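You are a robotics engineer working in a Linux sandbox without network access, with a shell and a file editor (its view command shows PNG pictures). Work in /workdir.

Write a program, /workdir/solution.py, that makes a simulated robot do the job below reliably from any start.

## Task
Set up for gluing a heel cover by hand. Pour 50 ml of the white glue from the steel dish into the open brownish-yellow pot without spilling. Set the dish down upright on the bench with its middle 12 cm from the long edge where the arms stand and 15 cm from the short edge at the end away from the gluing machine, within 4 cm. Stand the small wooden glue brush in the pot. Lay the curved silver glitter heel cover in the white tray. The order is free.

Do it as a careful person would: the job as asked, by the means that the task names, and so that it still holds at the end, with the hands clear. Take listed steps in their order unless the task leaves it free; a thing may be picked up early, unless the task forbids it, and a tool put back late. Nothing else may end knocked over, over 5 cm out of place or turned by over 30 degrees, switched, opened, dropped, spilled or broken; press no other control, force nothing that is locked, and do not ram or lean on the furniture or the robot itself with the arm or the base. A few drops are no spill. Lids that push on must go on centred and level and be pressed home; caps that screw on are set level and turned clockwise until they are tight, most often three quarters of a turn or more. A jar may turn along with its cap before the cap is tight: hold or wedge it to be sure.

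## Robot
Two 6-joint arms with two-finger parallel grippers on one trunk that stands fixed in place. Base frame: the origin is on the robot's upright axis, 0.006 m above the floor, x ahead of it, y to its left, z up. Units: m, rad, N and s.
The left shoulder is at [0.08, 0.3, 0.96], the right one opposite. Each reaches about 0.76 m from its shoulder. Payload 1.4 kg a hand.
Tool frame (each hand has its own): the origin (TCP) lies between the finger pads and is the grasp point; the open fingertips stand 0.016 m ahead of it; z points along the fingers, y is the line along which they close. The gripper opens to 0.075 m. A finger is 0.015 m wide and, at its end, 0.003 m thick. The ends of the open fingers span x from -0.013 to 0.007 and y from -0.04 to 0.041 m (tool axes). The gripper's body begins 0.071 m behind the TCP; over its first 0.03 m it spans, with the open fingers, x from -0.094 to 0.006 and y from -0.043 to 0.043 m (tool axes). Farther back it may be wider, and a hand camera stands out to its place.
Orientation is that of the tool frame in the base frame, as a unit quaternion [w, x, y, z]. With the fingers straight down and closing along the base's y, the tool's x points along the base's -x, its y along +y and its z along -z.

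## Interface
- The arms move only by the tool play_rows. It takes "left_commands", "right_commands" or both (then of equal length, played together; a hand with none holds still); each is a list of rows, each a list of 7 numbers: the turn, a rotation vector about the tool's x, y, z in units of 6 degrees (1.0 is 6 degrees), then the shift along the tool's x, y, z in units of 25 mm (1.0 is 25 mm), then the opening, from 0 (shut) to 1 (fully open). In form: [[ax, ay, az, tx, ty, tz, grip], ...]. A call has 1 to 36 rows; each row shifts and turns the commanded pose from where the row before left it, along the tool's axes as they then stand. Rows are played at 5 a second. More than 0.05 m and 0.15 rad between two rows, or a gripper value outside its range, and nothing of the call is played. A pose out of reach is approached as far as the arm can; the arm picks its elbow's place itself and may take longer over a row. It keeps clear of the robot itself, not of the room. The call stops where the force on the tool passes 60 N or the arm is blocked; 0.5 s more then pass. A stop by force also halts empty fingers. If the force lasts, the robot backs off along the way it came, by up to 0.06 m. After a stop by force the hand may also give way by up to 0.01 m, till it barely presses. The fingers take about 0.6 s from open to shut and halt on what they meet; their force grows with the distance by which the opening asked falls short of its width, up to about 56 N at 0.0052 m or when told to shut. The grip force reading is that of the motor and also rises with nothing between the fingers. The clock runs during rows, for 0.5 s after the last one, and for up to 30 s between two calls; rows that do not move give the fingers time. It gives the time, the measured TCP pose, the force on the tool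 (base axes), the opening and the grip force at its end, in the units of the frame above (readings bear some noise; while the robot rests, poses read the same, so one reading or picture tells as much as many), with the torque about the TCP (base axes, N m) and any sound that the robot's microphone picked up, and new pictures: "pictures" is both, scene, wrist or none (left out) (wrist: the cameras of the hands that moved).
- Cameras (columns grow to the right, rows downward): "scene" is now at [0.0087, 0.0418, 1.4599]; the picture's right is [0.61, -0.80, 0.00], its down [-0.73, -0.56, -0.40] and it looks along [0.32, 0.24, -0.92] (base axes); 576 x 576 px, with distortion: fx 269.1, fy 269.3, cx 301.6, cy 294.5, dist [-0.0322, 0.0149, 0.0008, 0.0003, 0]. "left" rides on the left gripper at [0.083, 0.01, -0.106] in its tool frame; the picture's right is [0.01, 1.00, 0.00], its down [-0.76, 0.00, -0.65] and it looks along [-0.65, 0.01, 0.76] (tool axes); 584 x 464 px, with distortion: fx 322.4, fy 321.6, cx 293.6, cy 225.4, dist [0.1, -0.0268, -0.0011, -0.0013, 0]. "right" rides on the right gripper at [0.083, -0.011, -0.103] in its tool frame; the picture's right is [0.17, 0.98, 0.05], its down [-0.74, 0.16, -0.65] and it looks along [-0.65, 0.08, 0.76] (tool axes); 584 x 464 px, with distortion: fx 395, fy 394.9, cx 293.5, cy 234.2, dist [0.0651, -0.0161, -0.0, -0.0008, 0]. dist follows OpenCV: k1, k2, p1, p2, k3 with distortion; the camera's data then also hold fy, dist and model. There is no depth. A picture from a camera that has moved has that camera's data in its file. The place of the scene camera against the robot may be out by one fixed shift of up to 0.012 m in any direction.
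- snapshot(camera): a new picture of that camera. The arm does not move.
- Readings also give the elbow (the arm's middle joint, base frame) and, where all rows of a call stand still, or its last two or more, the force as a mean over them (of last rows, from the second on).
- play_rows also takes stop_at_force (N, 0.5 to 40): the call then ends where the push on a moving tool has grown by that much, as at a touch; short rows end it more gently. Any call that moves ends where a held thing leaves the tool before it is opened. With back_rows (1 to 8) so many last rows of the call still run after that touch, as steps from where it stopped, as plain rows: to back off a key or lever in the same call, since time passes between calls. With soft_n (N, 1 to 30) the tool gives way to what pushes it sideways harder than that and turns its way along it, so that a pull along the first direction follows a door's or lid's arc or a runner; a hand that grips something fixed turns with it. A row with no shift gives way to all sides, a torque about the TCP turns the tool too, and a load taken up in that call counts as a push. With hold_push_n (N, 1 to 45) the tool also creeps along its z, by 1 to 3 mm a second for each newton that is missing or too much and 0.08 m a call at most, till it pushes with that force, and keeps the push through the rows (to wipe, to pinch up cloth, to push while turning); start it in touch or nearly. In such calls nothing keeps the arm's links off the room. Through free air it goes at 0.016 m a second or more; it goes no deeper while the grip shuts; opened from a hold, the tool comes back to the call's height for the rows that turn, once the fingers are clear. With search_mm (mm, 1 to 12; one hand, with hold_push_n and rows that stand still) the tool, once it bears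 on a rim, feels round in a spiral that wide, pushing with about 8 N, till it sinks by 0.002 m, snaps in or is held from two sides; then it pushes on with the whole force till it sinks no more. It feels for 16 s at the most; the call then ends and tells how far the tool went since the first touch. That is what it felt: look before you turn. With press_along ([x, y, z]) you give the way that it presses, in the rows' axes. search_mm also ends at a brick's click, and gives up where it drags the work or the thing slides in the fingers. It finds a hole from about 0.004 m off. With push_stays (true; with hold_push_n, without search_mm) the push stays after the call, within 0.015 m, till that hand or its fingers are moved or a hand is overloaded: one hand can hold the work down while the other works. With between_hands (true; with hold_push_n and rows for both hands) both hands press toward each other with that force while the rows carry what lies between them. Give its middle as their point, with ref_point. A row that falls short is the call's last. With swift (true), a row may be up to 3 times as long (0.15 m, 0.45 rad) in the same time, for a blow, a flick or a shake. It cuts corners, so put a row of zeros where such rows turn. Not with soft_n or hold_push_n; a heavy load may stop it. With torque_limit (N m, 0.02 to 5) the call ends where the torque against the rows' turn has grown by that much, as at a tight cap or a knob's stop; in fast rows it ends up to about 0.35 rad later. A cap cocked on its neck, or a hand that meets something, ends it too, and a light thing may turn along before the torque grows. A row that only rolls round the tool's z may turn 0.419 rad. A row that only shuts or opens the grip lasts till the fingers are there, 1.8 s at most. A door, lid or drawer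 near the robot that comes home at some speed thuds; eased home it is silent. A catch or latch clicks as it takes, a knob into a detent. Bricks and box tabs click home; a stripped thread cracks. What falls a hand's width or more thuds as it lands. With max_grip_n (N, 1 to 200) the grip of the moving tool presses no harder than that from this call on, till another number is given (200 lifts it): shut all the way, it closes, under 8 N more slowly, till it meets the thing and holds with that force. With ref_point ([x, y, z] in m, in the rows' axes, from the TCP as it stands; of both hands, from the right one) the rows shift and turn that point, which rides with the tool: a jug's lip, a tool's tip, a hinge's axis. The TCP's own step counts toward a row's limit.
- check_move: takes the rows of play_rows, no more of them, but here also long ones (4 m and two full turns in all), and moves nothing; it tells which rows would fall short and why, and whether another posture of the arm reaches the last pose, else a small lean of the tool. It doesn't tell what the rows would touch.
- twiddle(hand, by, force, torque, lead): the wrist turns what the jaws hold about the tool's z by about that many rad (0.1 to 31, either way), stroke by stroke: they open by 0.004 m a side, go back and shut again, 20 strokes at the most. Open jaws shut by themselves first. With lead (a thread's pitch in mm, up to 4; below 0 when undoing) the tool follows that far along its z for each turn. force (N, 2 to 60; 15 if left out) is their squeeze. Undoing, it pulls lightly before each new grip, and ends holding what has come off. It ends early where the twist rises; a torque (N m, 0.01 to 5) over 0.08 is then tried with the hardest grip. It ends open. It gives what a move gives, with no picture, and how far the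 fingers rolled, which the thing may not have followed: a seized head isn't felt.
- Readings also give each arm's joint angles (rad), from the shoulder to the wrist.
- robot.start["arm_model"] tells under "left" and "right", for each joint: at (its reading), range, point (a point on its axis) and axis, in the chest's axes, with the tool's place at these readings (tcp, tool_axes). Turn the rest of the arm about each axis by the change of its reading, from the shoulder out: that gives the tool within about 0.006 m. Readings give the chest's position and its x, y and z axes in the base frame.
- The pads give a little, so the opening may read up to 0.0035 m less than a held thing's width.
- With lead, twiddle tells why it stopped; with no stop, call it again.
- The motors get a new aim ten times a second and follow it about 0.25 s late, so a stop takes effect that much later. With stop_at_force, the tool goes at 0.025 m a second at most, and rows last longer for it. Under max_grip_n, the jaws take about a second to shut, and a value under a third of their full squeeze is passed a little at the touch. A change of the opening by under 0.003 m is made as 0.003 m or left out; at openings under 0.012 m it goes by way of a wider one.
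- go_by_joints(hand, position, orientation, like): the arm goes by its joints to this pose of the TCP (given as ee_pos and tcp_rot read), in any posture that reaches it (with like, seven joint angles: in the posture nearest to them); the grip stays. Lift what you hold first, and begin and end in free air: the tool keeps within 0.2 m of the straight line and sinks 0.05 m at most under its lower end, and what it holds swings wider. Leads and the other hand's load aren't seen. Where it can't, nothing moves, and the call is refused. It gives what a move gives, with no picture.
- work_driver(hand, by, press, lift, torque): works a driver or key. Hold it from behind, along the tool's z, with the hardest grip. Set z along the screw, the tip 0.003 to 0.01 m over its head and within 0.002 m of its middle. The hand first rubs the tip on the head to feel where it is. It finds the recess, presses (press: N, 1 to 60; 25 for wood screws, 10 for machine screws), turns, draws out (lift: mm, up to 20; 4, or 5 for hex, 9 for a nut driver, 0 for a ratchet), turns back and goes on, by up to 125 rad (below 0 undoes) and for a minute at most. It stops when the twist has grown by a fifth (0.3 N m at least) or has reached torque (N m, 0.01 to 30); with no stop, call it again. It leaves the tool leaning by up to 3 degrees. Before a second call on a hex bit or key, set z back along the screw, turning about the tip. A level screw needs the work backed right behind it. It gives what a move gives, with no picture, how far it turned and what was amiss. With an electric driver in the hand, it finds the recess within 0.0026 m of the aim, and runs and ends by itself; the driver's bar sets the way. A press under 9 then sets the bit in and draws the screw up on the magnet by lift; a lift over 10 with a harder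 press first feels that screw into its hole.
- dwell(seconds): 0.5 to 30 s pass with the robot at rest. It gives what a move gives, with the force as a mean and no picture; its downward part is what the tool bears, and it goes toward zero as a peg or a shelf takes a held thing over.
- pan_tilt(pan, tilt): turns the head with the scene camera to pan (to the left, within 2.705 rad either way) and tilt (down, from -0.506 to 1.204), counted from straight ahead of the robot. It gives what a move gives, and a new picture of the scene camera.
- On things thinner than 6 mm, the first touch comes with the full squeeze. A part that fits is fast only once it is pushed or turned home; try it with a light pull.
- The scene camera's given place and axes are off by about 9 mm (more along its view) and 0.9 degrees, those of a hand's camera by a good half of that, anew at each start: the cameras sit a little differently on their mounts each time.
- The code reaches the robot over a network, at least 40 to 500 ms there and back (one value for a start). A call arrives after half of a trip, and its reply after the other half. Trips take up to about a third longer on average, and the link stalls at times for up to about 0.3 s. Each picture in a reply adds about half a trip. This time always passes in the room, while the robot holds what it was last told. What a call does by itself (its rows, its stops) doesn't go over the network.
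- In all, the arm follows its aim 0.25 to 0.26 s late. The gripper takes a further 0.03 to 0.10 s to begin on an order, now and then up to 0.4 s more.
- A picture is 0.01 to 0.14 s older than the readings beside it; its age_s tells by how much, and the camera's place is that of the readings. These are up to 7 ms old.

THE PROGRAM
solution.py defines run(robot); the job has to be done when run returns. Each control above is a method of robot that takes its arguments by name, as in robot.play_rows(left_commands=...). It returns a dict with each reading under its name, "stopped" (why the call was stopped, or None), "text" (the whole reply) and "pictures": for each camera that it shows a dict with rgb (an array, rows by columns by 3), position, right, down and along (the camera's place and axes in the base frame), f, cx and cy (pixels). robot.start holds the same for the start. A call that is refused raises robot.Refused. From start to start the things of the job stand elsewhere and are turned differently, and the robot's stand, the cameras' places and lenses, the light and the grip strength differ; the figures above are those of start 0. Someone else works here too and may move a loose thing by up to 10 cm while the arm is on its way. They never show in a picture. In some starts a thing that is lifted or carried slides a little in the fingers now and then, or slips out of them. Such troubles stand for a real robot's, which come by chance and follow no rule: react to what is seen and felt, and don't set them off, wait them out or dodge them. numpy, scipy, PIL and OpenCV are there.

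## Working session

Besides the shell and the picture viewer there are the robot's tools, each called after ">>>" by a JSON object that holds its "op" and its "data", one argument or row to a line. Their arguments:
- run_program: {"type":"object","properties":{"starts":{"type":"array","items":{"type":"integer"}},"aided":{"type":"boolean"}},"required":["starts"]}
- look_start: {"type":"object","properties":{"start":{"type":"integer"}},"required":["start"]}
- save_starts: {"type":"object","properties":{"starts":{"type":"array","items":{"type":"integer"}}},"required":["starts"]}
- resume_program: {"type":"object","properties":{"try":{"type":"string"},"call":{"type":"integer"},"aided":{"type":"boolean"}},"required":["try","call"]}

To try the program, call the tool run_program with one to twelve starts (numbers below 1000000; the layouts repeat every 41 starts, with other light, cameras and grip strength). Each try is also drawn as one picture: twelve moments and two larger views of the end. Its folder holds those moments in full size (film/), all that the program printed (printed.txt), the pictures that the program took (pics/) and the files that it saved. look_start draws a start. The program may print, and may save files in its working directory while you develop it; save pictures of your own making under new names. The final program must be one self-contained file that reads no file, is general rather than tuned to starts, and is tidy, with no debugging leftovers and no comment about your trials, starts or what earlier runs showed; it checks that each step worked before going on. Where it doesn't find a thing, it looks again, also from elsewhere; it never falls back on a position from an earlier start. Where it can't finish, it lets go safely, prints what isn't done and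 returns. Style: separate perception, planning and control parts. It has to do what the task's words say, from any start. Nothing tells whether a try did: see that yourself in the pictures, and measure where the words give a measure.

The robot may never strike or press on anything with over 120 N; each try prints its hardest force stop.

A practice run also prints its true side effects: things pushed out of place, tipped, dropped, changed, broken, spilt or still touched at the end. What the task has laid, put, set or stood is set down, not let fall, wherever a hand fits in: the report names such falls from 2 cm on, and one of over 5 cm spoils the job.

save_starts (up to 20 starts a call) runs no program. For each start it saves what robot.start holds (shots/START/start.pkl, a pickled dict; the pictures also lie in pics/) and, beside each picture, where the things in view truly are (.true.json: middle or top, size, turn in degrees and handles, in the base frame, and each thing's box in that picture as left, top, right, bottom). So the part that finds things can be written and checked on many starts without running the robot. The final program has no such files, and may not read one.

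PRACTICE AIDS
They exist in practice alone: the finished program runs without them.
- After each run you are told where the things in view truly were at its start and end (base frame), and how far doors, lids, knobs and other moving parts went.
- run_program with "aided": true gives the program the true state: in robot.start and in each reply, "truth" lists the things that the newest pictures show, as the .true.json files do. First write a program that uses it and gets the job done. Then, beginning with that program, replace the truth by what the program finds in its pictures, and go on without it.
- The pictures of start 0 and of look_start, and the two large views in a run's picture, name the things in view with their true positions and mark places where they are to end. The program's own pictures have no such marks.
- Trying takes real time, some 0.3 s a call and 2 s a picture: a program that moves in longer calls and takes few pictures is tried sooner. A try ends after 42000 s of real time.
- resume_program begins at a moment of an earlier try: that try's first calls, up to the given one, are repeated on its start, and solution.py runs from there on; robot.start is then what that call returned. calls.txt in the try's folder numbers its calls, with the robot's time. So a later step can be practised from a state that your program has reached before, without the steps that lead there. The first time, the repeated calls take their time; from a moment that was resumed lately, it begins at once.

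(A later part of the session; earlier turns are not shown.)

View /workdir/tmp/a.png

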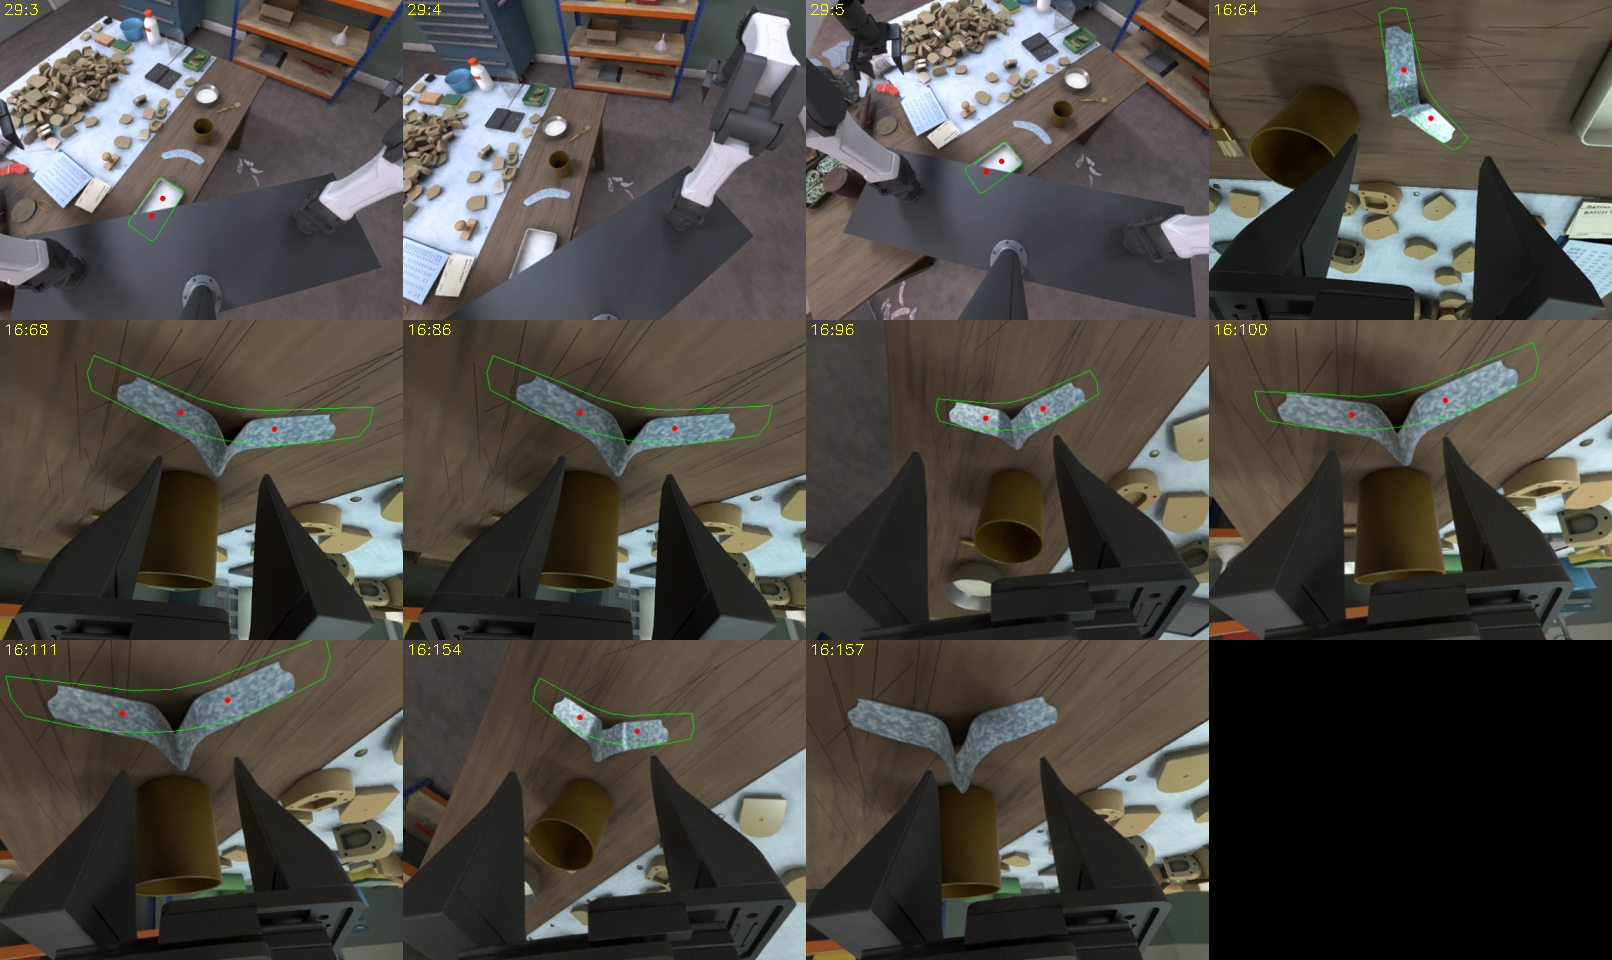

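```bash
cd /workdir && wc -l src/*.py && cat src/00_head.py src/10_view.py
```

```text
   138 src/00_head.py
   141 src/10_view.py
   301 src/20_vessel.py
   249 src/30_flat.py
   129 src/40_kin.py
   150 src/50_room.py
   324 src/60_plans.py
   180 src/70_arm.py
   205 src/80_scene.py
   429 src/90_job.py
  2246 total
"""Sets up a bench for gluing a heel cover.

The right hand lays the cover in the tray, pours 50 ml of glue from the dish
into the pot, sets the dish down by the bench's corner and stands the brush in
the pot.  The head camera finds things roughly, the hand cameras measure them.

Parts: geometry, perception, planning, control, and the job that joins them.
"""
import copy
import itertools
import math
from collections import namedtuple
from contextlib import suppress
from math import radians

import cv2
import numpy as np
from scipy.optimize import brentq, least_squares, minimize
from scipy.spatial.transform import Rotation

# What the task asks for (ml, m).
POUR_ML = 50.0
POUR_SHORT = 4.0        # more is poured if it falls shorter
GOAL_FROM_FRONT = 0.12
GOAL_FROM_END = 0.15

# Nominal shapes (m); their common scale is measured.
Shape = namedtuple("Shape", "name top foot height wall depth")
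DISH = Shape("dish", top=0.0512, foot=0.0385, height=0.0415, wall=0.001, depth=0.039)
POT = Shape("pot", top=0.0365, foot=0.0335, height=0.0860, wall=0.002, depth=0.082)
GLUE_HEAD = 0.0028      # how high glue stands over a lip without running
TRAY_SIZE = np.array([0.170, 0.100, 0.030])
BRUSH_LENGTH = 0.115
BRUSH_RADIUS = 0.005
BENCH_HEIGHT = 0.75     # a first guess only
STRIP_WIDTH = 0.267     # bare wood between the bench's front edge and the mat

FULL_OPENING = 0.075


class Trouble(Exception):
    """A step could not be done as planned."""


class Moved(Trouble):
    """A thing is no longer where the plan has it."""


# =============================================================================
# Geometry
# =============================================================================
UP = np.array([0.0, 0.0, 1.0])
FLAT = np.array([1.0, 1.0, 0.0])
FINGERS_DOWN = np.diag([-1.0, 1.0, -1.0])


def unit(v):
    return np.asarray(v, float) / np.linalg.norm(v, axis=-1, keepdims=True)


def turn(vector):
    """Rotation matrix of a rotation vector."""
    return cv2.Rodrigues(np.asarray(vector, float))[0]


def turn_vector(matrix):
    return Rotation.from_matrix(matrix).as_rotvec()


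def turn_x(angle):
    return turn([angle, 0, 0])


def turn_y(angle):
    return turn([0, angle, 0])


def turn_z(angle):
    return turn([0, 0, angle])


def angle_between(a, b):
    return math.atan2(np.linalg.norm(np.cross(a, b)), np.dot(a, b))


def turn_onto(a, b):
    """The least rotation that takes direction a to direction b."""
    axis = np.cross(a, b)
    return turn(axis / max(np.linalg.norm(axis), 1e-12) * angle_between(a, b))


def heading(angle):
    return np.array([math.cos(angle), math.sin(angle), 0.0])


def bearing(v):
    return math.atan2(v[1], v[0])


def apart(a, b):
    """Horizontal distance."""
    return math.hypot(a[0] - b[0], a[1] - b[1])


class Pose(namedtuple("Pose", "p R")):
    """A place and a set of axes."""

    def __matmul__(self, other):
        return Pose(self.p + self.R @ other.p, self.R @ other.R)

    def inverse(self):
        return Pose(-self.R.T @ self.p, self.R.T)

    def to_world(self, points):
        return np.asarray(points, float) @ self.R.T + self.p

    def to_local(self, points):
        return (np.asarray(points, float) - self.p) @ self.R

    def shifted(self, by):
        return Pose(self.p + by, self.R)

    def raised(self, by):
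        return Pose(self.p + UP * by, self.R)

    def turned(self, rotation, about):
        return Pose(about + rotation @ (self.p - about), rotation @ self.R)

    def toward(self, other, share):
        return Pose(self.p + (other.p - self.p) * share,
                    self.R @ turn(turn_vector(self.R.T @ other.R) * share))

    def gap(self, other):
        """Distance and angle to another pose."""
        cosine = (np.trace(self.R.T @ other.R) - 1) / 2
        return np.linalg.norm(other.p - self.p), math.acos(min(1.0, max(-1.0, cosine)))


# =============================================================================
# Perception
# =============================================================================
def sample(image, pixels):
    pixels = np.asarray(pixels, np.float32)
    flat = pixels.reshape(-1, pixels.shape[-2], 2)
    values = cv2.remap(image, flat[..., 0], flat[..., 1], cv2.INTER_LINEAR,
                       borderMode=cv2.BORDER_REPLICATE)
    return values.reshape(pixels.shape[:-1] + image.shape[2:])


def blur(image, sigma):
    return cv2.GaussianBlur(np.asarray(image, np.float32), (0, 0), sigma)


def disc(radius):
    size = 2 * int(round(radius)) + 1
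    return cv2.getStructuringElement(cv2.MORPH_ELLIPSE, (size, size))


def morph(mask, operation, radius):
    return cv2.morphologyEx(mask.astype(np.uint8), operation, disc(radius)) > 0


def blobs(mask, least):
    """The connected parts of a mask with at least so many cells, largest first."""
    count, labels, stats, _ = cv2.connectedComponentsWithStats(mask.astype(np.uint8))
    order = sorted(range(1, count), key=lambda i: -stats[i, cv2.CC_STAT_AREA])
    return [labels == i for i in order if stats[i, cv2.CC_STAT_AREA] >= least]


def tones(rgb):
    """Lightness, redness and blueness as logarithms, so a colour cast is an offset."""
    log = np.log(np.asarray(rgb, np.float32) + 6)
    return np.stack([log[..., 1], log[..., 0] - log[..., 1], log[..., 2] - log[..., 1]], -1)


class View:
    """A picture with its camera's pose and lens."""

    def __init__(self, picture):
        self.rgb = np.ascontiguousarray(picture["rgb"], np.uint8)
        left, _, right = np.linalg.svd(np.array([picture[k] for k in ("right", "down", "along")]).T)
        self.pose = Pose(np.array(picture["position"], float), left @ right)
        self.lens = np.array([[picture["f"], 0, picture["cx"]],
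                              [0, picture.get("fy", picture["f"]), picture["cy"]], [0, 0, 1.0]])
        self.dist = np.array(picture.get("dist", np.zeros(5)), float)
        self.hidden = np.zeros(self.rgb.shape[:2], np.uint8)    # where the robot is in the way

    def project(self, points):
        local = self.pose.to_local(points)
        depth = np.maximum(local[..., 2], 1e-3)
        x, y = local[..., 0] / depth, local[..., 1] / depth
        k1, k2, p1, p2, k3 = self.dist
        square = x * x + y * y
        r2 = np.minimum(square, 3.5)
        gain = 1 + r2 * (k1 + r2 * (k2 + r2 * k3))
        near = square < 3.5
        u = x * gain + near * (2 * p1 * x * y + p2 * (r2 + 2 * x * x))
        v = y * gain + near * (p1 * (r2 + 2 * y * y) + 2 * p2 * x * y)
        pixels = np.stack([u, v], -1) * np.diag(self.lens)[:2] + self.lens[:2, 2]
        return np.clip(pixels, -5000, 5000)

    def rays(self, pixels):
        flat = cv2.undistortPoints(np.asarray(pixels, float).reshape(-1, 1, 2), self.lens, self.dist)
        return unit(np.c_[flat[:, 0], np.ones(len(flat))] @ self.pose.R.T)

    def shows(self, pixels):
        """Whether pixels lie in the picture and not behind the robot."""
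        size = np.array(self.rgb.shape[1::-1])
        inside = ((pixels > 2) & (pixels < size - 3)).all(-1)
        return inside & (sample(self.hidden, pixels) == 0)

    def hide(self, points):
        """Mark the outline of a convex body as being in the way."""
        hull = cv2.convexHull(self.project(points).astype(np.int32))
        cv2.fillConvexPoly(self.hidden, hull, 255)

    def hide_balls(self, balls):
        corners = unit(np.array([c for c in itertools.product((-1, 0, 1), repeat=3) if any(c)]))
        for ball in balls:
            if self.pose.to_local(ball[:3])[2] > ball[3]:
                self.hide(ball[:3] + corners * ball[3])

    def at_height(self, point, z):
        """Where the line of sight through a point meets the height z."""
        ray = point - self.pose.p
        return self.pose.p + ray * (z - self.pose.p[2]) / ray[2]


# ---- the fingertips ---------------------------------------------------------
TIP_AHEAD = 0.016
TIP_CORNER = np.array([0.004, 0.0018, TIP_AHEAD])   # in tool axes, beyond half the opening
FINGER_EDGE = np.array([(-2.4, 16), (-2.6, 6), (-1.2, 0), (1.2, 0), (4.4, 6), (7.6, 12),
                        (10.2, 16), (16, 24), (-2.4, 24)]) * 1e-3


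def find_fingertip(view, tool, opening, side):
    """The pixel at which one finger ends, or None."""
    cell = 0.00025
    corner = TIP_CORNER * [1, side, 1] + [0, side * opening / 2, 0]
    across, back = np.meshgrid(np.arange(-120, 120) * cell, np.arange(-90, 150) * cell)
    grid = corner + across[..., None] * [0, side, 0] + back[..., None] * unit([-0.82, 0, -0.57])
    pixels = view.project(tool.to_world(grid))
    light = np.log(blur(sample(view.rgb, pixels).max(2), 1.2) + 8)
    slope = [cv2.Sobel(light, -1, 1, 0), cv2.Sobel(light, -1, 0, 1)]
    slope = [s / (np.hypot(*slope) + 0.25) for s in slope]
    finger = np.ones((70, 100), np.float32)
    cv2.fillPoly(finger, [np.round(FINGER_EDGE / cell + [50, 10]).astype(np.int32)], 0.0)
    edge = [cv2.Sobel(blur(finger, 1.2), -1, 1, 0), cv2.Sobel(blur(finger, 1.2), -1, 0, 1)]
    match = sum(cv2.matchTemplate(s, e, cv2.TM_CCORR) for s, e in zip(slope, edge))
    row, column = np.add(np.unravel_index(match.argmax(), match.shape), (10, 50))
    # From inside the finger, follow the dark run outward until it ends.
    row, column = row + 40, column + 5
    dark = np.median(light[row - 4:row + 12, column - 4:column + 4])
    bright = np.percentile(light[max(row - 65, 0):row - 42, column - 20:column + 10], 30)
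    if bright - dark < 0.25:
        return None
    body = morph(light < math.log((math.exp(dark) + math.exp(bright)) / 2), cv2.MORPH_OPEN, 3)
    body[row + 12:], body[:, :column - 30], body[:, column + 35:] = False, False, False
    part = next((b for b in blobs(body, 200) if b[row:row + 12, column].any()), None)
    if part is None:
        return None
    rows, columns = np.nonzero(part)
    end = rows < rows.min() + 4
    if np.ptp(columns[rows < rows.min() + 12]) > 30 or abs(rows.min() + 40 - row) > 28:
        return None
    return pixels[rows.min(), int(round(columns[end].mean()))]


def camera_offset(view, tool, opening):
    """How far a hand camera sits from its given place (tool axes), or None."""
    tips = [find_fingertip(view, tool, opening, side) for side in (-1, 1)]
    if any(tip is None for tip in tips):
        return None
    corners = np.array([TIP_CORNER * [1, s, 1] + [0, s * opening / 2, 0] for s in (-1, 1)])
    fit = least_squares(lambda d: (view.project(tool.to_world(corners - d)) - tips).ravel(),
                        np.zeros(3), x_scale=0.001)
    return fit.x if abs(fit.fun).max() < 2.5 and np.linalg.norm(fit.x) < 0.018 else None
```

```bash
cd /workdir && cat src/90_job.py | head -430
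```

```text
def required(plan, what):
    if plan is None:
        raise Trouble(f"no way to {what}")
    return plan


class Step:
    """A part of the job.  `do` begins by looking, so that it can be tried again after any mishap."""

    words = ""
    tries = 6

    def __init__(self, work):
        self.work, self.arm = work, work.hand

    def do(self):
        raise NotImplementedError

    def put_back(self):
        raise NotImplementedError

    def attempt(self):
        """Do the step, and return what kept it from being done, if anything did."""
        for _ in range(self.tries):
            try:
                return self.do()
            except Exception as error:      # whatever went wrong, the hand has to be freed safely
                trouble = error
                self.recover()
            if self.arm.holds:
                break
        return trouble

    def recover(self):
        """Put down what the hand still holds, and take it clear."""
        for _ in range(2):
            with suppress(Trouble):
                if self.arm.holds:
                    self.put_back()
                self.arm.load = NO_LOAD
                self.withdraw()

    def withdraw(self):
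        arm = self.arm
        rise = self.work.bench.z + 0.12 - arm.goal.p[2]
        if rise > 0.01:
            arm.follow(lifted(arm.model, self.work.room(arm, BRUSH), arm.goal, rise) or arm.goal.raised(0.03))


class LookRound(Step):
    words = "finding the bench, the dish and the pot"
    tries = 3

    def do(self):
        with suppress(Trouble):     # what is missing is looked for again when it is needed
            self.work.survey(THINGS)
        self.work.calibrate()

    def recover(self):
        """The hands are empty and clear of the bench."""


class LayCover(Step):
    words = "laying the heel cover in the tray"

    def do(self):
        work = self.work
        arm = self.arm = self.choose_arm()
        if self.lies_in_tray():
            return
        work.inspect(arm, COVER)
        plan = required(self.plan(arm), "take the cover to the tray")
        self.pick_up(plan)
        self.let_down(*self.bring_over_tray(plan))
        if not self.lies_in_tray():
            raise Trouble("the cover doesn't show in the tray")

    def plan(self, arm):
        work = self.work
        cover, tray = work.locate(COVER), work.locate(TRAY)
        return plan_cover(arm.model, work.room(arm, partner_rests=True), cover, tray)

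    def choose_arm(self):
        work = self.work
        plans = {arm: self.plan(arm) for arm in (work.hand, work.other)}
        best = cheapest([plan and (plan.cost + 0.3 * (arm is not self.arm), arm) for arm, plan in plans.items()])
        arm = best[1] if best else self.arm
        if arm is work.other and not arm.model.offset.any():
            work.watch_pot()
        work.rest(work.partner(arm))
        return arm

    def lies_in_tray(self):
        view = self.work.inspect(self.arm, TRAY)
        return cover_share(view, self.work.places[TRAY], self.work.bench.scale) > 0.1

    def pick_up(self, plan):
        work, arm = self.work, self.arm
        arm.grip = FOLD_OPENING
        arm.travel(work.room(arm), plan.grasp.raised(0.045))
        above = lifted(arm.model, work.room(arm), plan.grasp, FOLD_LIFT)
        grasp = work.land_at(arm, COVER, plan.grasp)
        self.origin = grasp, above
        arm.press_evenly(FOLD_PRESS)
        arm.set_grip(0.0, step=0.01)
        arm.follow(grasp.raised(0.02), above, speed=0.08)
        if not arm.holds:
            raise Trouble("the cover slides away under the fingers")
        arm.load = FOLD_LOAD

    def bring_over_tray(self, plan):
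        """Hold the cover over the tray; return the pose for letting go and one clear above it."""
        work, arm = self.work, self.arm
        confirmed = False
        for _ in range(4):
            tray, room = work.places[TRAY], work.room(arm)
            release = required(plan_laying(arm.model, room, tray, plan.flip, plan.pitch), "reach into the tray")[1]
            above = lifted(arm.model, room, release, FOLD_LIFT, FOLD_LOAD)
            arm.travel(room, above)
            try:
                return work.home_in(arm, TRAY, release, lambda pose: pose.shifted(0.7 * (above.p - release.p))), above
            except Moved:
                if confirmed:       # the cover merely hides too much of it
                    work.places[TRAY] = tray
                    return release, above
            arm.follow(above)
            work.inspect(arm, TRAY)
            confirmed = apart(tray.p, work.places[TRAY].p) < 0.015
        raise Trouble("the tray keeps moving")

    def let_down(self, release, above):
        arm = self.arm
        if not arm.holds:
            raise Trouble("the cover has slipped out of the fingers")
        arm.touch_down(release, 0.01)
        arm.follow(arm.goal.raised(0.006))
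        arm.set_grip(laying_opening(release), step=0.022)
        arm.load = NO_LOAD
        arm.follow(above, speed=0.08)

    def put_back(self):
        self.withdraw()
        self.arm.travel(self.work.room(self.arm), self.origin[1])
        self.let_down(*self.origin)


class DishStep(Step):
    """What the steps with the dish have in common."""

    def room(self):
        return self.work.room(self.arm, DISH)

    def pick_up(self, plan_use):
        work, arm = self.work, self.arm
        grasp = required(plan_dish(arm.model, self.room(), work.places[DISH], plan_use), "handle the dish")[1]
        arm.grip = WALL_OPENING
        arm.travel(work.room(arm), backed_off(grasp, 0.07))
        grasp = work.home_in(arm, DISH, grasp, lambda pose: backed_off(pose, 0.055), lambda pose: backed_off(pose, 0.03))
        arm.follow(grasp, speed=0.04)
        arm.settle(0.0015)
        self.in_hand = work.places[DISH].carried(arm.pose.inverse())
        arm.set_grip(0.0, step=0.007)
        arm.follow(grasp.raised(0.025), speed=0.04)
        arm.settle(0.005)
        self.check_hold()

    def measure_hold(self):
        """See how the dish sits in the fingers."""
        tool = self.arm.pose
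        if not self.arm.holds:
            raise Trouble("the dish is not in the hand")
        dish = VesselFinder(self.arm.look()).find_held(self.in_hand.carried(tool), tool.to_world(WALL_POINT), tool.R[:, 1])
        self.in_hand = dish.carried(tool.inverse())

    def check_hold(self):
        self.measure_hold()
        if hold_depth(self.in_hand) < LEAST_HOLD:
            raise Trouble("the dish has slid in the fingers")

    def carry(self, end, check=None):
        """Lift the dish and take it level to a pose, with a check before it goes on its way."""
        path = level_carry(self.arm.model, self.room(), self.in_hand, self.arm.goal, end)
        self.arm.follow(path[0], speed=0.06, spin=0.35)
        if check:
            check()
        self.arm.follow(path[1:], end, speed=0.07, spin=0.35)

    def set_down(self, spot):
        work, arm = self.work, self.arm

        def release():
            return required(plan_set_down(arm.model, self.room(), self.in_hand, arm.goal, spot), "set the dish down")[1]

        if apart(arm.goal.p, release().p) > 0.015:
            self.carry(release().raised(0.035))
        self.measure_hold()
        arm.touch_down(release(), 0.035)
        work.places[DISH] = self.in_hand.carried(arm.pose).but(axis=UP)
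        arm.set_grip(WALL_OPENING, step=0.01)
        arm.follow(backed_off(arm.pose, 0.045), speed=0.05)
        self.withdraw()

    def put_back(self):
        here = self.in_hand.carried(self.arm.goal).p
        for spot in sorted((self.work.bench.goal, self.work.places[DISH].foot), key=lambda spot: apart(spot, here)):
            with suppress(Trouble):
                if self.arm.holds:
                    self.set_down(spot)


class PourGlue(DishStep):
    """The dish is its own measure: its tilt sets how much stays in it, its level tells how much has left."""

    words = "pouring 50 ml of glue into the pot"
    poured = 0.0        # ml in the pot
    total = None        # ml in the dish and the pot together
    tipped = False      # since the dish's level was last read

    def do(self):
        self.take_stock()
        if self.poured < POUR_ML - POUR_SHORT:
            self.pour_from(self.work.places[DISH], self.total - POUR_ML)
            self.take_stock()
        if not -POUR_SHORT <= self.poured - POUR_ML <= 2 * POUR_SHORT:
            raise Trouble(f"about {self.poured:.0f} ml are in the pot")

    def take_stock(self):
        """Read the level in the standing dish."""
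        self.work.rest(self.work.other)
        self.work.inspect(self.arm, DISH)
        content = self.work.places[DISH].content()
        if self.tipped:
            drop = self.total - content
            self.poured = drop + np.clip(self.poured - drop, -4, 4) / 2
        self.total, self.tipped = content + self.poured, False

    def pour_from(self, dish, keep):
        """Take up the dish, pour till so many ml are left in it, and set it down."""
        work, arm = self.work, self.arm
        work.watch_pot()
        eye, most = work.other.model.camera(work.other.pose).p, tilt_keeping(dish, keep - 5)
        self.pot, self.tilt, self.tilt_error = work.places[POT], 0.0, 0.0

        def plan(in_hand):
            return plan_pour(arm.model, self.room(), in_hand, self.pot, most, eye)

        self.pick_up(plan)
        self.pour = required(plan(self.in_hand), "pour from the dish")
        self.carry(pour_pose(self.in_hand, self.pour, self.pot, 0.0).raised(UNAIMED_RISE), self.check_hold)
        arm.settle()
        self.check_hold()
        try:
            self.line_up(tilt_keeping(dish, dish.content() + 25))
            self.meter(dish, keep)
        finally:
            if arm.holds:
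                self.tip(0.0, spin=0.3, wait=2.0)
        self.set_down(work.bench.goal)

    def line_up(self, tilt):
        """Bring the lip over the pot, at a tilt at which nothing runs yet."""
        self.tip(tilt, spin=0.15, rise=UNAIMED_RISE)
        self.arm.settle()
        if not self.aim(reach=0.045, trust=1.0):
            raise Trouble("the dish doesn't show beside the pot")
        self.tip(tilt, spin=0.15)
        self.arm.settle()
        self.aim()

    def meter(self, dish, keep):
        missing, self.tipped = POUR_ML - self.poured, True
        for spare in [ml for ml in (32, 18, 8) if ml < missing - 5] + [3, 0]:
            opening = self.arm.opening
            tilt = angle_between(self.arm.pose.R @ self.in_hand.axis, UP) + self.tilt_error
            self.tip(self.tilt + max(tilt_keeping(dish, keep + spare) - tilt, 0), spin=0.06, wait=1.0 if spare else 3.0)
            self.poured = POUR_ML - spare
            if opening - self.arm.opening > 0.0006:
                self.check_hold()
            self.aim()

    def tip(self, tilt, spin, wait=0.0, rise=0.0):
        tilts, self.tilt = np.linspace(self.tilt, tilt, 10)[1:], tilt
        self.arm.follow([pour_pose(self.in_hand, self.pour, self.pot, angle).raised(rise) for angle in tilts],
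                        speed=0.04, spin=spin, wait=wait)

    def aim(self, reach=0.03, trust=0.6):
        """See the dish and the pot in one picture and learn the arm's errors; return whether the dish shows."""
        pot, dish = self.work.places[POT], self.in_hand.carried(self.arm.pose)
        expected = dish.shifted(pot.p - self.pot.p).but(level=None)
        view = self.work.check_pot(expected.hull(0.006))
        seen = VesselFinder(view).find_best(expected, reach)
        if seen is None or seen.support < 0.65:
            return False
        self.pot = self.pot.shifted(trust * (expected.p - seen.p))
        tilt = angle_between(dish.axis, UP)
        read = tilt > radians(31) and read_tilt(view, seen.but(axis=dish.axis))
        if read:
            self.tilt_error += 0.5 * np.clip(read - tilt - self.tilt_error, -0.07, 0.07)
        return True


class PlaceDish(DishStep):
    words = "setting the dish down by the bench's corner"

    def do(self):
        self.work.rest(self.work.other)
        if not self.stands_at_goal():
            self.pick_up(lambda in_hand: (0.0,))
            self.set_down(self.work.bench.goal)
            if not self.stands_at_goal():
                raise Trouble("the dish stands too far from its place")

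    def stands_at_goal(self):
        self.work.inspect(self.arm, DISH)
        return apart(self.work.places[DISH].p, self.work.bench.goal) < 0.03


class StandBrush(Step):
    words = "standing the brush in the pot"

    def do(self):
        work = self.work
        work.rest(work.other)
        before = self.look_into_pot()
        self.fetch()
        self.stand()
        work.rest(work.other)
        if changed_share(before, self.look_into_pot()) < 0.02:
            del work.places[BRUSH]
            raise Trouble("the brush doesn't show in the pot")

    def look_into_pot(self):
        return VesselFinder(self.work.inspect(self.arm, POT)).opening(self.work.places[POT])

    def fetch(self):
        work, arm = self.work, self.arm
        for _ in range(3):
            work.inspect(arm, BRUSH)
            plan = required(plan_brush(arm.model, work.room(arm, BRUSH), work.places[BRUSH], work.places[POT]),
                            "take the brush to the pot")
            self.pick_up(plan.grasp)
            if plan.stopover is None:
                return
            self.lay_down(plan.stopover)
        raise Trouble("no hold on the brush lets it be stood up")

    def pick_up(self, planned):
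        work, arm = self.work, self.arm
        arm.grip = BRUSH_OPENING
        arm.travel(work.room(arm), planned.raised(0.04))
        above = lifted(arm.model, work.room(arm, BRUSH), planned, BRUSH_LIFT)
        grasp = work.land_at(arm, BRUSH, planned)
        along = work.places[BRUSH].R[:, 0]      # across it, the fingers centre the brush themselves
        self.origin = grasp.shifted(along * (along @ (arm.pose.p - grasp.p)))
        self.in_hand = self.origin.inverse() @ work.places[BRUSH]
        arm.set_grip(0.0, step=0.013)
        if not 0.003 < arm.opening < 0.014:
            arm.set_grip(BRUSH_OPENING)
            raise Trouble("the fingers missed the brush")
        del work.places[BRUSH]
        arm.load = brush_load(self.in_hand, work.bench.scale)
        arm.follow(above, speed=0.08)

    def lay_down(self, release):
        work, arm = self.work, self.arm
        arm.travel(work.room(arm), release.raised(0.04))
        arm.touch_down(release, 0.025)
        work.places[BRUSH], arm.load = arm.pose @ self.in_hand, NO_LOAD
        arm.set_grip(BRUSH_OPENING, step=0.013)
        self.withdraw()

    def bring_over_pot(self):
        """Hold the brush upright over the pot, as seen from just beside; return the pose for letting go."""
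        work, arm = self.work, self.arm
        for _ in range(4):
            pot, room = work.places[POT], work.room(arm)
            release = required(plan_standing(arm.model, room, pot, self.in_hand), "stand the brush up")[1]
            arm.travel(room, plan_glance(arm.model, room, over_rim(release, pot), arm.load))
            arm.settle(0.003)
            if not work.sight(arm, POT):
                work.inspect(arm, POT)
            if apart(pot.p, work.places[POT].p) < 0.015:
                release = release.shifted(work.places[POT].p - pot.p)
                arm.travel(work.room(arm), over_rim(release, pot))
                return release
        raise Trouble("the pot keeps moving")

    def stand(self):
        work, arm = self.work, self.arm
        doubted = None
        for _ in range(3):
            release, pot = self.bring_over_pot(), work.places[POT]
            arm.settle(0.003)
            arm.follow(release.raised(0.03), speed=0.06)
            seen = VesselFinder(arm.look()).find(pot, 0.015)
            if seen and apart(seen.p, pot.p) < 0.015 or doubted and apart(doubted.p, pot.p) < 0.01:
                return self.let_go(release)
            doubted = pot
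            arm.follow(over_rim(release, pot), speed=0.06)
        raise Trouble("the pot keeps moving")

    def let_go(self, release):
        arm = self.arm
        if not arm.holds:
            raise Trouble("the brush has slipped out of the fingers")
        arm.touch_down(release, 0.002)
        arm.set_grip(BRUSH_OPENING, step=0.009)
        arm.load = NO_LOAD
        arm.follow(release.shifted(UP * 0.025 - release.R[:, 2] * 0.04), speed=0.06)
        self.work.places[BRUSH] = release @ self.in_hand

    def put_back(self):
        arm, pot = self.arm, self.work.places[POT]
        rise = pot.centre[2] + BRUSH_LENGTH - arm.goal.p[2]
        if rise > 0 and apart(arm.goal.p, pot.p) < 0.06:
            arm.follow(arm.goal.raised(rise), speed=0.05)
        self.lay_down(self.origin)


def run(robot):
    work = Workplace(robot)
    lost = LookRound(work).attempt()
    for step in (LayCover(work), PourGlue(work), PlaceDish(work), StandBrush(work)):
        trouble = lost or ("a hand is not free" if work.hand.holds or work.other.holds else step.attempt())
        print(f"Not done: {step.words}: {trouble}." if trouble else f"Done: {step.words}.")
    for arm in (work.other, work.hand):
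        with suppress(Trouble):
            if not arm.holds:
                work.rest(arm)
```

```bash
cd /workdir && cat src/80_scene.py src/70_arm.py
```

```text
# =============================================================================
# The job
# =============================================================================
THINGS = (DISH, POT, COVER, BRUSH, TRAY)
HEAD_TURNS = [(-0.2, 1.0), (-0.55, 0.9), (0.2, 1.1)]     # pan and tilt
# How large each thing is, and from how far a hand's camera looks at it.
LOOKS = {DISH: (0.06, 0.21), POT: (0.065, 0.24), COVER: (0.08, 0.27), BRUSH: (0.065, 0.25), TRAY: (0.09, 0.34)}


class Workplace:
    """Keeps what is known of the bench and its things, and looks to keep it true."""

    def __init__(self, robot):
        self.link = Link(robot)
        self.hand, self.other = Arm(self.link, "right"), Arm(self.link, "left")
        self.bench = None
        self.places = {}                    # a Vessel or a Pose for each thing that is on the bench
        self.head_shift = np.zeros(3)       # brings the head camera into line with the hand's

    def partner(self, arm):
        return self.other if arm is self.hand else self.hand

    def room(self, arm, *without, partner_rests=False):
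        """What an arm has to keep clear of."""
        still = self.partner(arm)
        balls = still.model.balls(plan_rest(still.model) if partner_rests else still.pose, still.opening)
        as_read = balls + np.r_[arm.model.offset - still.model.offset, 0]       # the robot's own guard goes by these
        places = {thing: place for thing, place in self.places.items() if thing not in without}
        return Room(self.bench, places, np.vstack([balls, as_read]))

    def rest(self, arm):
        if arm.goal.gap(plan_rest(arm.model))[0] > 0.03:
            arm.travel(self.room(arm), plan_rest(arm.model))

    def head_view(self, pan, tilt):
        view = View(self.link.call("pan_tilt", pan=pan, tilt=tilt)["pictures"]["scene"])
        view.hide(box_corners(TRUNK))
        view.hide_balls(np.vstack([self.hand.balls, self.other.balls]))
        view.pose = view.pose.shifted(self.head_shift)
        return view

    def find(self, view, thing, anywhere=False):
        """Where a view shows a thing, or None."""
        known = None if anywhere else self.places.get(thing)
        if isinstance(thing, Pattern):
            return find_flat(view, self.bench, thing, known)
        close = known and VesselFinder(view).find_again(known)
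        return close if close and close.support > 0.65 else find_vessel(view, self.bench, thing, known and known.p)

    def note(self, view, thing, place):
        """Keep a place; a vessel stands upright, and on the bench if its size tells its distance badly."""
        if isinstance(place, Vessel):
            place = place.but(axis=UP)
            if np.linalg.norm(place.centre - view.pose.p) > 0.6:
                place.centre = view.at_height(place.centre, self.bench.z + place.height)
        self.places[thing] = place

    def sight(self, arm, thing):
        """Look for a thing from where a hand is, and return the view if it is there.

        A vessel also serves as a plumb line for the arm.
        """
        view = arm.look(calibrate=True)
        place = self.find(view, thing)
        if place is None:
            return None
        if isinstance(place, Vessel):
            if angle_between(place.axis, UP) > radians(12):
                return None
            place = place.carried(view.pose.inverse())
            arm.model.learn_upright(arm.pose, view.pose.R @ place.axis)
            view.pose = arm.model.camera(arm.pose)
            place = place.carried(view.pose)
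        self.note(view, thing, place)
        return view

    def face(self, arm, target, radius, distance):
        if not arm.holds:
            arm.grip = FULL_OPENING
        arm.travel(self.room(arm), plan_look(arm.model, self.room(arm), target, radius, distance))

    def inspect(self, arm, thing, distance=None):
        """Measure a thing's place with a hand's camera, and return the view."""
        radius, usual = LOOKS[thing]
        for _ in range(3):
            expected = self.locate(thing).p
            self.face(arm, expected, radius, distance or usual)
            view = self.sight(arm, thing)
            if view and apart(expected, self.places[thing].p) < 0.15 * (distance or usual):
                return view
            if view is None:
                self.face(arm, expected, radius + 0.06, 0.42)
                if not self.sight(arm, thing):
                    self.survey([thing])
        raise Trouble(f"the {thing.name} can't be made out from close by")

    def locate(self, thing):
        if thing not in self.places:
            self.survey([thing])
        return self.places[thing]

    def survey(self, things):
        """Find things with the head camera, or else with the hands' cameras along the bench."""
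        self.rest(self.other)
        self.rest(self.hand)
        missing = list(things)
        for view in self.overviews():
            for thing in list(missing):
                place = self.find(view, thing, anywhere=True)
                if place is not None:
                    self.note(view, thing, place)
                    missing.remove(thing)
            if not missing:
                return
        raise Trouble(f"the {missing[0].name} is not to be found")

    def overviews(self):
        for pan, tilt in HEAD_TURNS:
            view = self.head_view(pan, tilt)
            self.bench = self.bench or find_bench(view)
            if self.bench:
                yield view
        if self.bench is None:
            raise Trouble("the bench is not to be found")
        for arm, along in ((self.other, (-0.65, -0.8)), (self.hand, (-0.5, -0.25))):
            for x in along:
                with suppress(Trouble):
                    self.face(arm, self.bench.frame.to_world([x, 0.13, 0]), 0.06, 0.42)
                yield arm.look()
            self.rest(arm)

    def calibrate(self):
        """Measure the workplace's size, and the head camera's error, by two looks at the dish."""
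        hand, rough, pot, sights = self.hand, self.locate(DISH), self.locate(POT), []
        for distance in (0.42, 0.21):
            view = self.inspect(hand, DISH, distance)
            sights.append((hand.read_pose, self.places[DISH].centre - view.pose.p))
        far, near = (hand.model.camera(hand.model.as_true(pose)).p for pose, _ in sights)
        apparent = sights[0][1] - sights[1][1]
        size = np.clip((near - far) @ apparent / (apparent @ apparent), 0.95, 1.05)
        weight = 0.4 if np.linalg.norm(near - far - apparent) < 0.035 else 0.0      # else it was moved meanwhile
        scale = self.bench.scale * size ** weight
        dish = self.places.pop(DISH).rescaled(scale, near)
        shift = dish.foot - rough.foot
        self.head_shift = shift if np.linalg.norm(shift) < 0.05 else shift * UP
        self.bench = Bench(self.bench.frame.shifted(self.head_shift), scale)
        self.places = {thing: place.shifted(self.head_shift) for thing, place in self.places.items()}
        self.places.update({DISH: dish, POT: pot.shifted(self.head_shift).but(scale=scale)})

    def home_in(self, arm, thing, goal, *stages):
        """Near a goal at a thing by stages, looking at each, and return the goal as corrected."""
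        for stage in stages:
            for _ in range(4):
                arm.follow(stage(goal))
                arm.settle(0.003)
                before = self.places[thing]
                if not self.sight(arm, thing) or apart(before.p, self.places[thing].p) > 0.03:
                    raise Moved(f"the {thing.name} is not where it was")
                now = self.places[thing]
                goal = now @ before.inverse() @ goal if isinstance(now, Pose) else goal.shifted(now.p - before.p)
                if goal.gap(arm.pose)[1] > 0.35:
                    raise Moved(f"the {thing.name} has turned")
                if np.linalg.norm(now.p - before.p) < 0.005:
                    break
        return goal

    def land_at(self, arm, thing, grasp):
        """Set the fingertips on the bench at a flat thing; what they feel corrects the arm's height."""
        for _ in range(3):
            grasp = self.home_in(arm, thing, grasp, lambda pose: pose.raised(0.03))
            if not arm.touch_down(grasp, 0.03):
                raise Trouble("the fingers don't find the bench")
            error = arm.pose.p[2] - grasp.p[2]
            arm.model.offset = arm.model.offset - UP * error
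            if abs(error) < 0.005:
                break
        return grasp

    def watch_pot(self):
        """Measure the pot, have the other hand watch it, and bring what the two see into line."""
        hand, other = self.hand, self.other
        self.inspect(hand, POT)
        known = self.places[POT]
        other.grip = FULL_OPENING
        other.travel(self.room(other), plan_watch(other.model, self.room(other), known))
        if not self.sight(other, POT):
            raise Moved("the pot doesn't show to the other hand")
        error, self.places[POT] = known.p - self.places[POT].p, known
        if np.linalg.norm(error) > 0.025 and (not self.sight(hand, POT) or apart(known.p, self.places[POT].p) > 0.01):
            raise Moved("the pot is not where it was")
        other.model.offset = other.model.offset + error
        self.places[POT] = known

    def check_pot(self, in_front):
        """A view from the watching hand, in which the pot has to stand where it stood."""
        view, known = self.other.look(), self.places[POT]
        view.hide_balls(self.hand.balls)
        clear = copy.deepcopy(view)
        clear.hide(in_front)
        if VesselFinder(clear).support(known) < 0.58:
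            self.note(view, POT, find_vessel(view, self.bench, POT, known.p) or known)
            raise Moved("the pot is not where it was")
        return view


# =============================================================================
# Control
# =============================================================================
ROW_TIME, ROW_TURN, ROW_SHIFT, MOST_ROWS = 0.2, radians(6), 0.025, 36
BEARING_LAG = 0.012     # friction alone doesn't hold a hand so far above its command


class Link:
    """The robot's controls, with the latest readings kept."""

    def __init__(self, robot):
        self.robot, self.readings = robot, dict(robot.start)

    def call(self, control, **arguments):
        try:
            reply = getattr(self.robot, control)(**arguments)
        except self.robot.Refused as refusal:
            raise Trouble(f"the robot refused {control}: {refusal}") from refusal
        self.readings.update(reply)
        return reply


def paced(poses, speed, spin):
    """One pose a row along a path, easing in and out of the given top speeds."""
    gaps = [a.gap(b) for a, b in zip(poses, poses[1:])]
    times = np.r_[0, np.cumsum([max(distance / speed, angle / spin, 1e-6) for distance, angle in gaps])]
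    count = math.ceil(times[-1] / ROW_TIME + 1.0)
    pace = np.minimum(np.minimum(np.arange(count), np.arange(count)[::-1]) * 0.5 + 0.5, 1.0)
    places = np.interp(np.cumsum(pace) / pace.sum() * times[-1], times, np.arange(len(poses)))
    legs = np.minimum(places.astype(int), len(poses) - 2)
    return [poses[leg].toward(poses[leg + 1], place - leg) for leg, place in zip(legs, places)]


class Arm:
    """Moves one arm through true poses and reads its sensors."""

    def __init__(self, link, side):
        self.link, self.side = link, side
        start = link.readings
        self.aim = self.read_pose           # the commanded pose
        self.trim = np.zeros(3)             # added to commands, against friction and sag
        self.grip = self.opening            # the commanded opening
        self.load = NO_LOAD                 # balls (tool axes) round what hangs from the fingers
        camera = View(start["pictures"].get(side) or link.call("snapshot", camera=side)["pictures"][side])
        camera.pose = self.aim.inverse() @ camera.pose
        self.model = ArmModel(Kinematics(start["arm_model"][side], np.array(start["chest position"])), camera)
        self.camera_shifts = []

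    def reading(self, name):
        return self.link.readings[f"{self.side}_{name}"]

    @property
    def read_pose(self):
        return Pose(np.array(self.reading("ee_pos"), float),
                    Rotation.from_quat(np.roll(self.reading("tcp_rot"), -1)).as_matrix())

    @property
    def pose(self):
        return self.model.as_true(self.read_pose)

    @property
    def goal(self):
        """The true pose that was last asked for."""
        return self.model.as_true(self.aim).shifted(-self.trim)

    @property
    def lag(self):
        """How far the hand stays above the commanded pose."""
        return self.read_pose.p[2] - self.aim.p[2]

    @property
    def opening(self):
        return self.reading("grip_width")

    @property
    def holds(self):
        """Whether the fingers are shut on something."""
        return self.grip == 0 and self.opening > 0.0012

    @property
    def balls(self):
        return self.model.balls(self.pose, self.opening)

    def play(self, aims):
        """Send one row for each commanded pose."""
        for first in range(0, len(aims), MOST_ROWS):
            rows = []
            for aim in aims[first:first + MOST_ROWS]:
                step, self.aim = self.aim.inverse() @ aim, aim
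                rows.append(np.r_[turn_vector(step.R) / ROW_TURN, step.p / ROW_SHIFT,
                                  np.clip(self.grip / FULL_OPENING, 0, 1)].tolist())
            reply = self.link.call("play_rows", **{f"{self.side}_commands": rows})
            if reply["stopped"] or "out of reach" in reply["text"]:
                self.stay()
                raise Trouble(f"the {self.side} arm stopped: {reply['stopped'] or 'out of reach'}")

    def stay(self):
        """Make the present pose the commanded one."""
        self.aim, self.trim = self.read_pose, np.zeros(3)
        with suppress(Trouble):
            self.link.call("go_by_joints", hand=self.side, position=self.reading("ee_pos"),
                           orientation=self.reading("tcp_rot"), like=self.reading("joint angles"))

    def follow(self, *paths, speed=0.1, spin=0.5, wait=0.0):
        """Go along paths (each a pose or a list of poses), slowing down between them."""
        paths = [[path] if isinstance(path, Pose) else path for path in paths]
        for share in (0.7, 0.5, 0.0):
            if min(self.model.slack(pose.shifted(self.trim)) for path in paths for pose in path) < 0.02:
                self.trim = self.trim * share
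        aims = [self.aim]
        for path in paths:
            aims += paced([aims[-1]] + [self.model.as_read(pose.shifted(self.trim)) for pose in path], speed, spin)
        if min(map(self.model.kinematics.slack, aims[1:])) < min(self.model.kinematics.slack(self.aim), 0):
            raise Trouble(f"a move is out of the {self.side} arm's reach")
        self.play(aims[1:] + aims[-1:] * round(wait / ROW_TIME))

    def travel(self, room, goal):
        """Go to a pose through free air."""
        route = plan_route(self.model, room, self.goal, goal, max(self.opening, self.grip), self.load)
        self.trim = np.zeros(3)
        self.follow(route, speed=0.22, spin=0.7)

    def settle(self, within=0.002):
        """Take up what friction and sag have left of the way to the goal."""
        goal = self.goal
        for _ in range(3):
            miss = goal.p - self.pose.p
            trims = [self.trim + share * miss for share in (0.85, 0.4)]
            trims = [t for t in trims if np.linalg.norm(t) < 0.045 and self.model.slack(goal.shifted(t)) > 0.02]
            if np.linalg.norm(miss) < within or not trims:
                return
            self.trim = trims[0]
            self.follow(goal, speed=0.05)

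    def touch_down(self, pose, beyond):
        """Sink to a pose, and at most so far beyond it; return whether the hand has come to bear on something."""
        self.follow(pose.raised(0.016), speed=0.05)
        self.settle()
        while self.pose.p[2] > pose.p[2] - beyond:
            height = self.pose.p[2]
            step = np.clip(BEARING_LAG + 0.002 - self.lag, 0.005, min(0.012, height - pose.p[2] + beyond + 0.005))
            self.follow(self.goal.raised(-step), speed=0.025)
            if self.lag > BEARING_LAG and height - self.pose.p[2] < 0.3 * step:
                self.trim = np.zeros(3)
                self.follow(Pose(self.pose.p - UP * 0.004, pose.R))
                return True
        return False

    def press_evenly(self, depth):
        """Press down, and lean sideways till both fingertips bear alike."""
        self.follow(self.goal.raised(-depth), speed=0.04)
        moments = []
        while len(moments) < 12 and (len(moments) < 3 or abs(np.mean(moments[-3:])) > 0.07):
            moments.append(self.pose.R[:, 0] @ self.reading("moment"))
            lean = turn(self.pose.R[:, 0] * np.clip(0.045 * moments[-1], -0.018, 0.018))
            self.follow(self.goal.turned(lean, self.goal.to_world(FOLD_POINT)))

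    def set_grip(self, opening, step=FULL_OPENING):
        """Open or shut the fingers, in steps if it has to be gentle."""
        count = max(1, math.ceil(abs(opening - self.grip) / step))
        for self.grip in np.linspace(self.grip, opening, count + 1)[1:]:
            self.play([self.aim])
        self.play([self.aim])

    def look(self, calibrate=False):
        """A view from the hand's camera, at its true pose and with the hand masked."""
        view = View(self.link.call("snapshot", camera=self.side)["pictures"][self.side])
        view.pose = self.pose @ self.model.mount
        if calibrate and self.opening > 0.045 and len(self.camera_shifts) < 5:
            shift = camera_offset(view, self.pose, self.opening)
            if shift is not None:
                self.camera_shifts.append(shift)
                self.model.camera_shift = np.median(self.camera_shifts, axis=0)
        view.pose = self.model.camera(self.pose)
        for hull in self.model.hand_hulls(self.opening):
            view.hide(self.pose.to_world(hull))
        view.hide_balls(carried_balls(self.pose, self.load))
        return view
```

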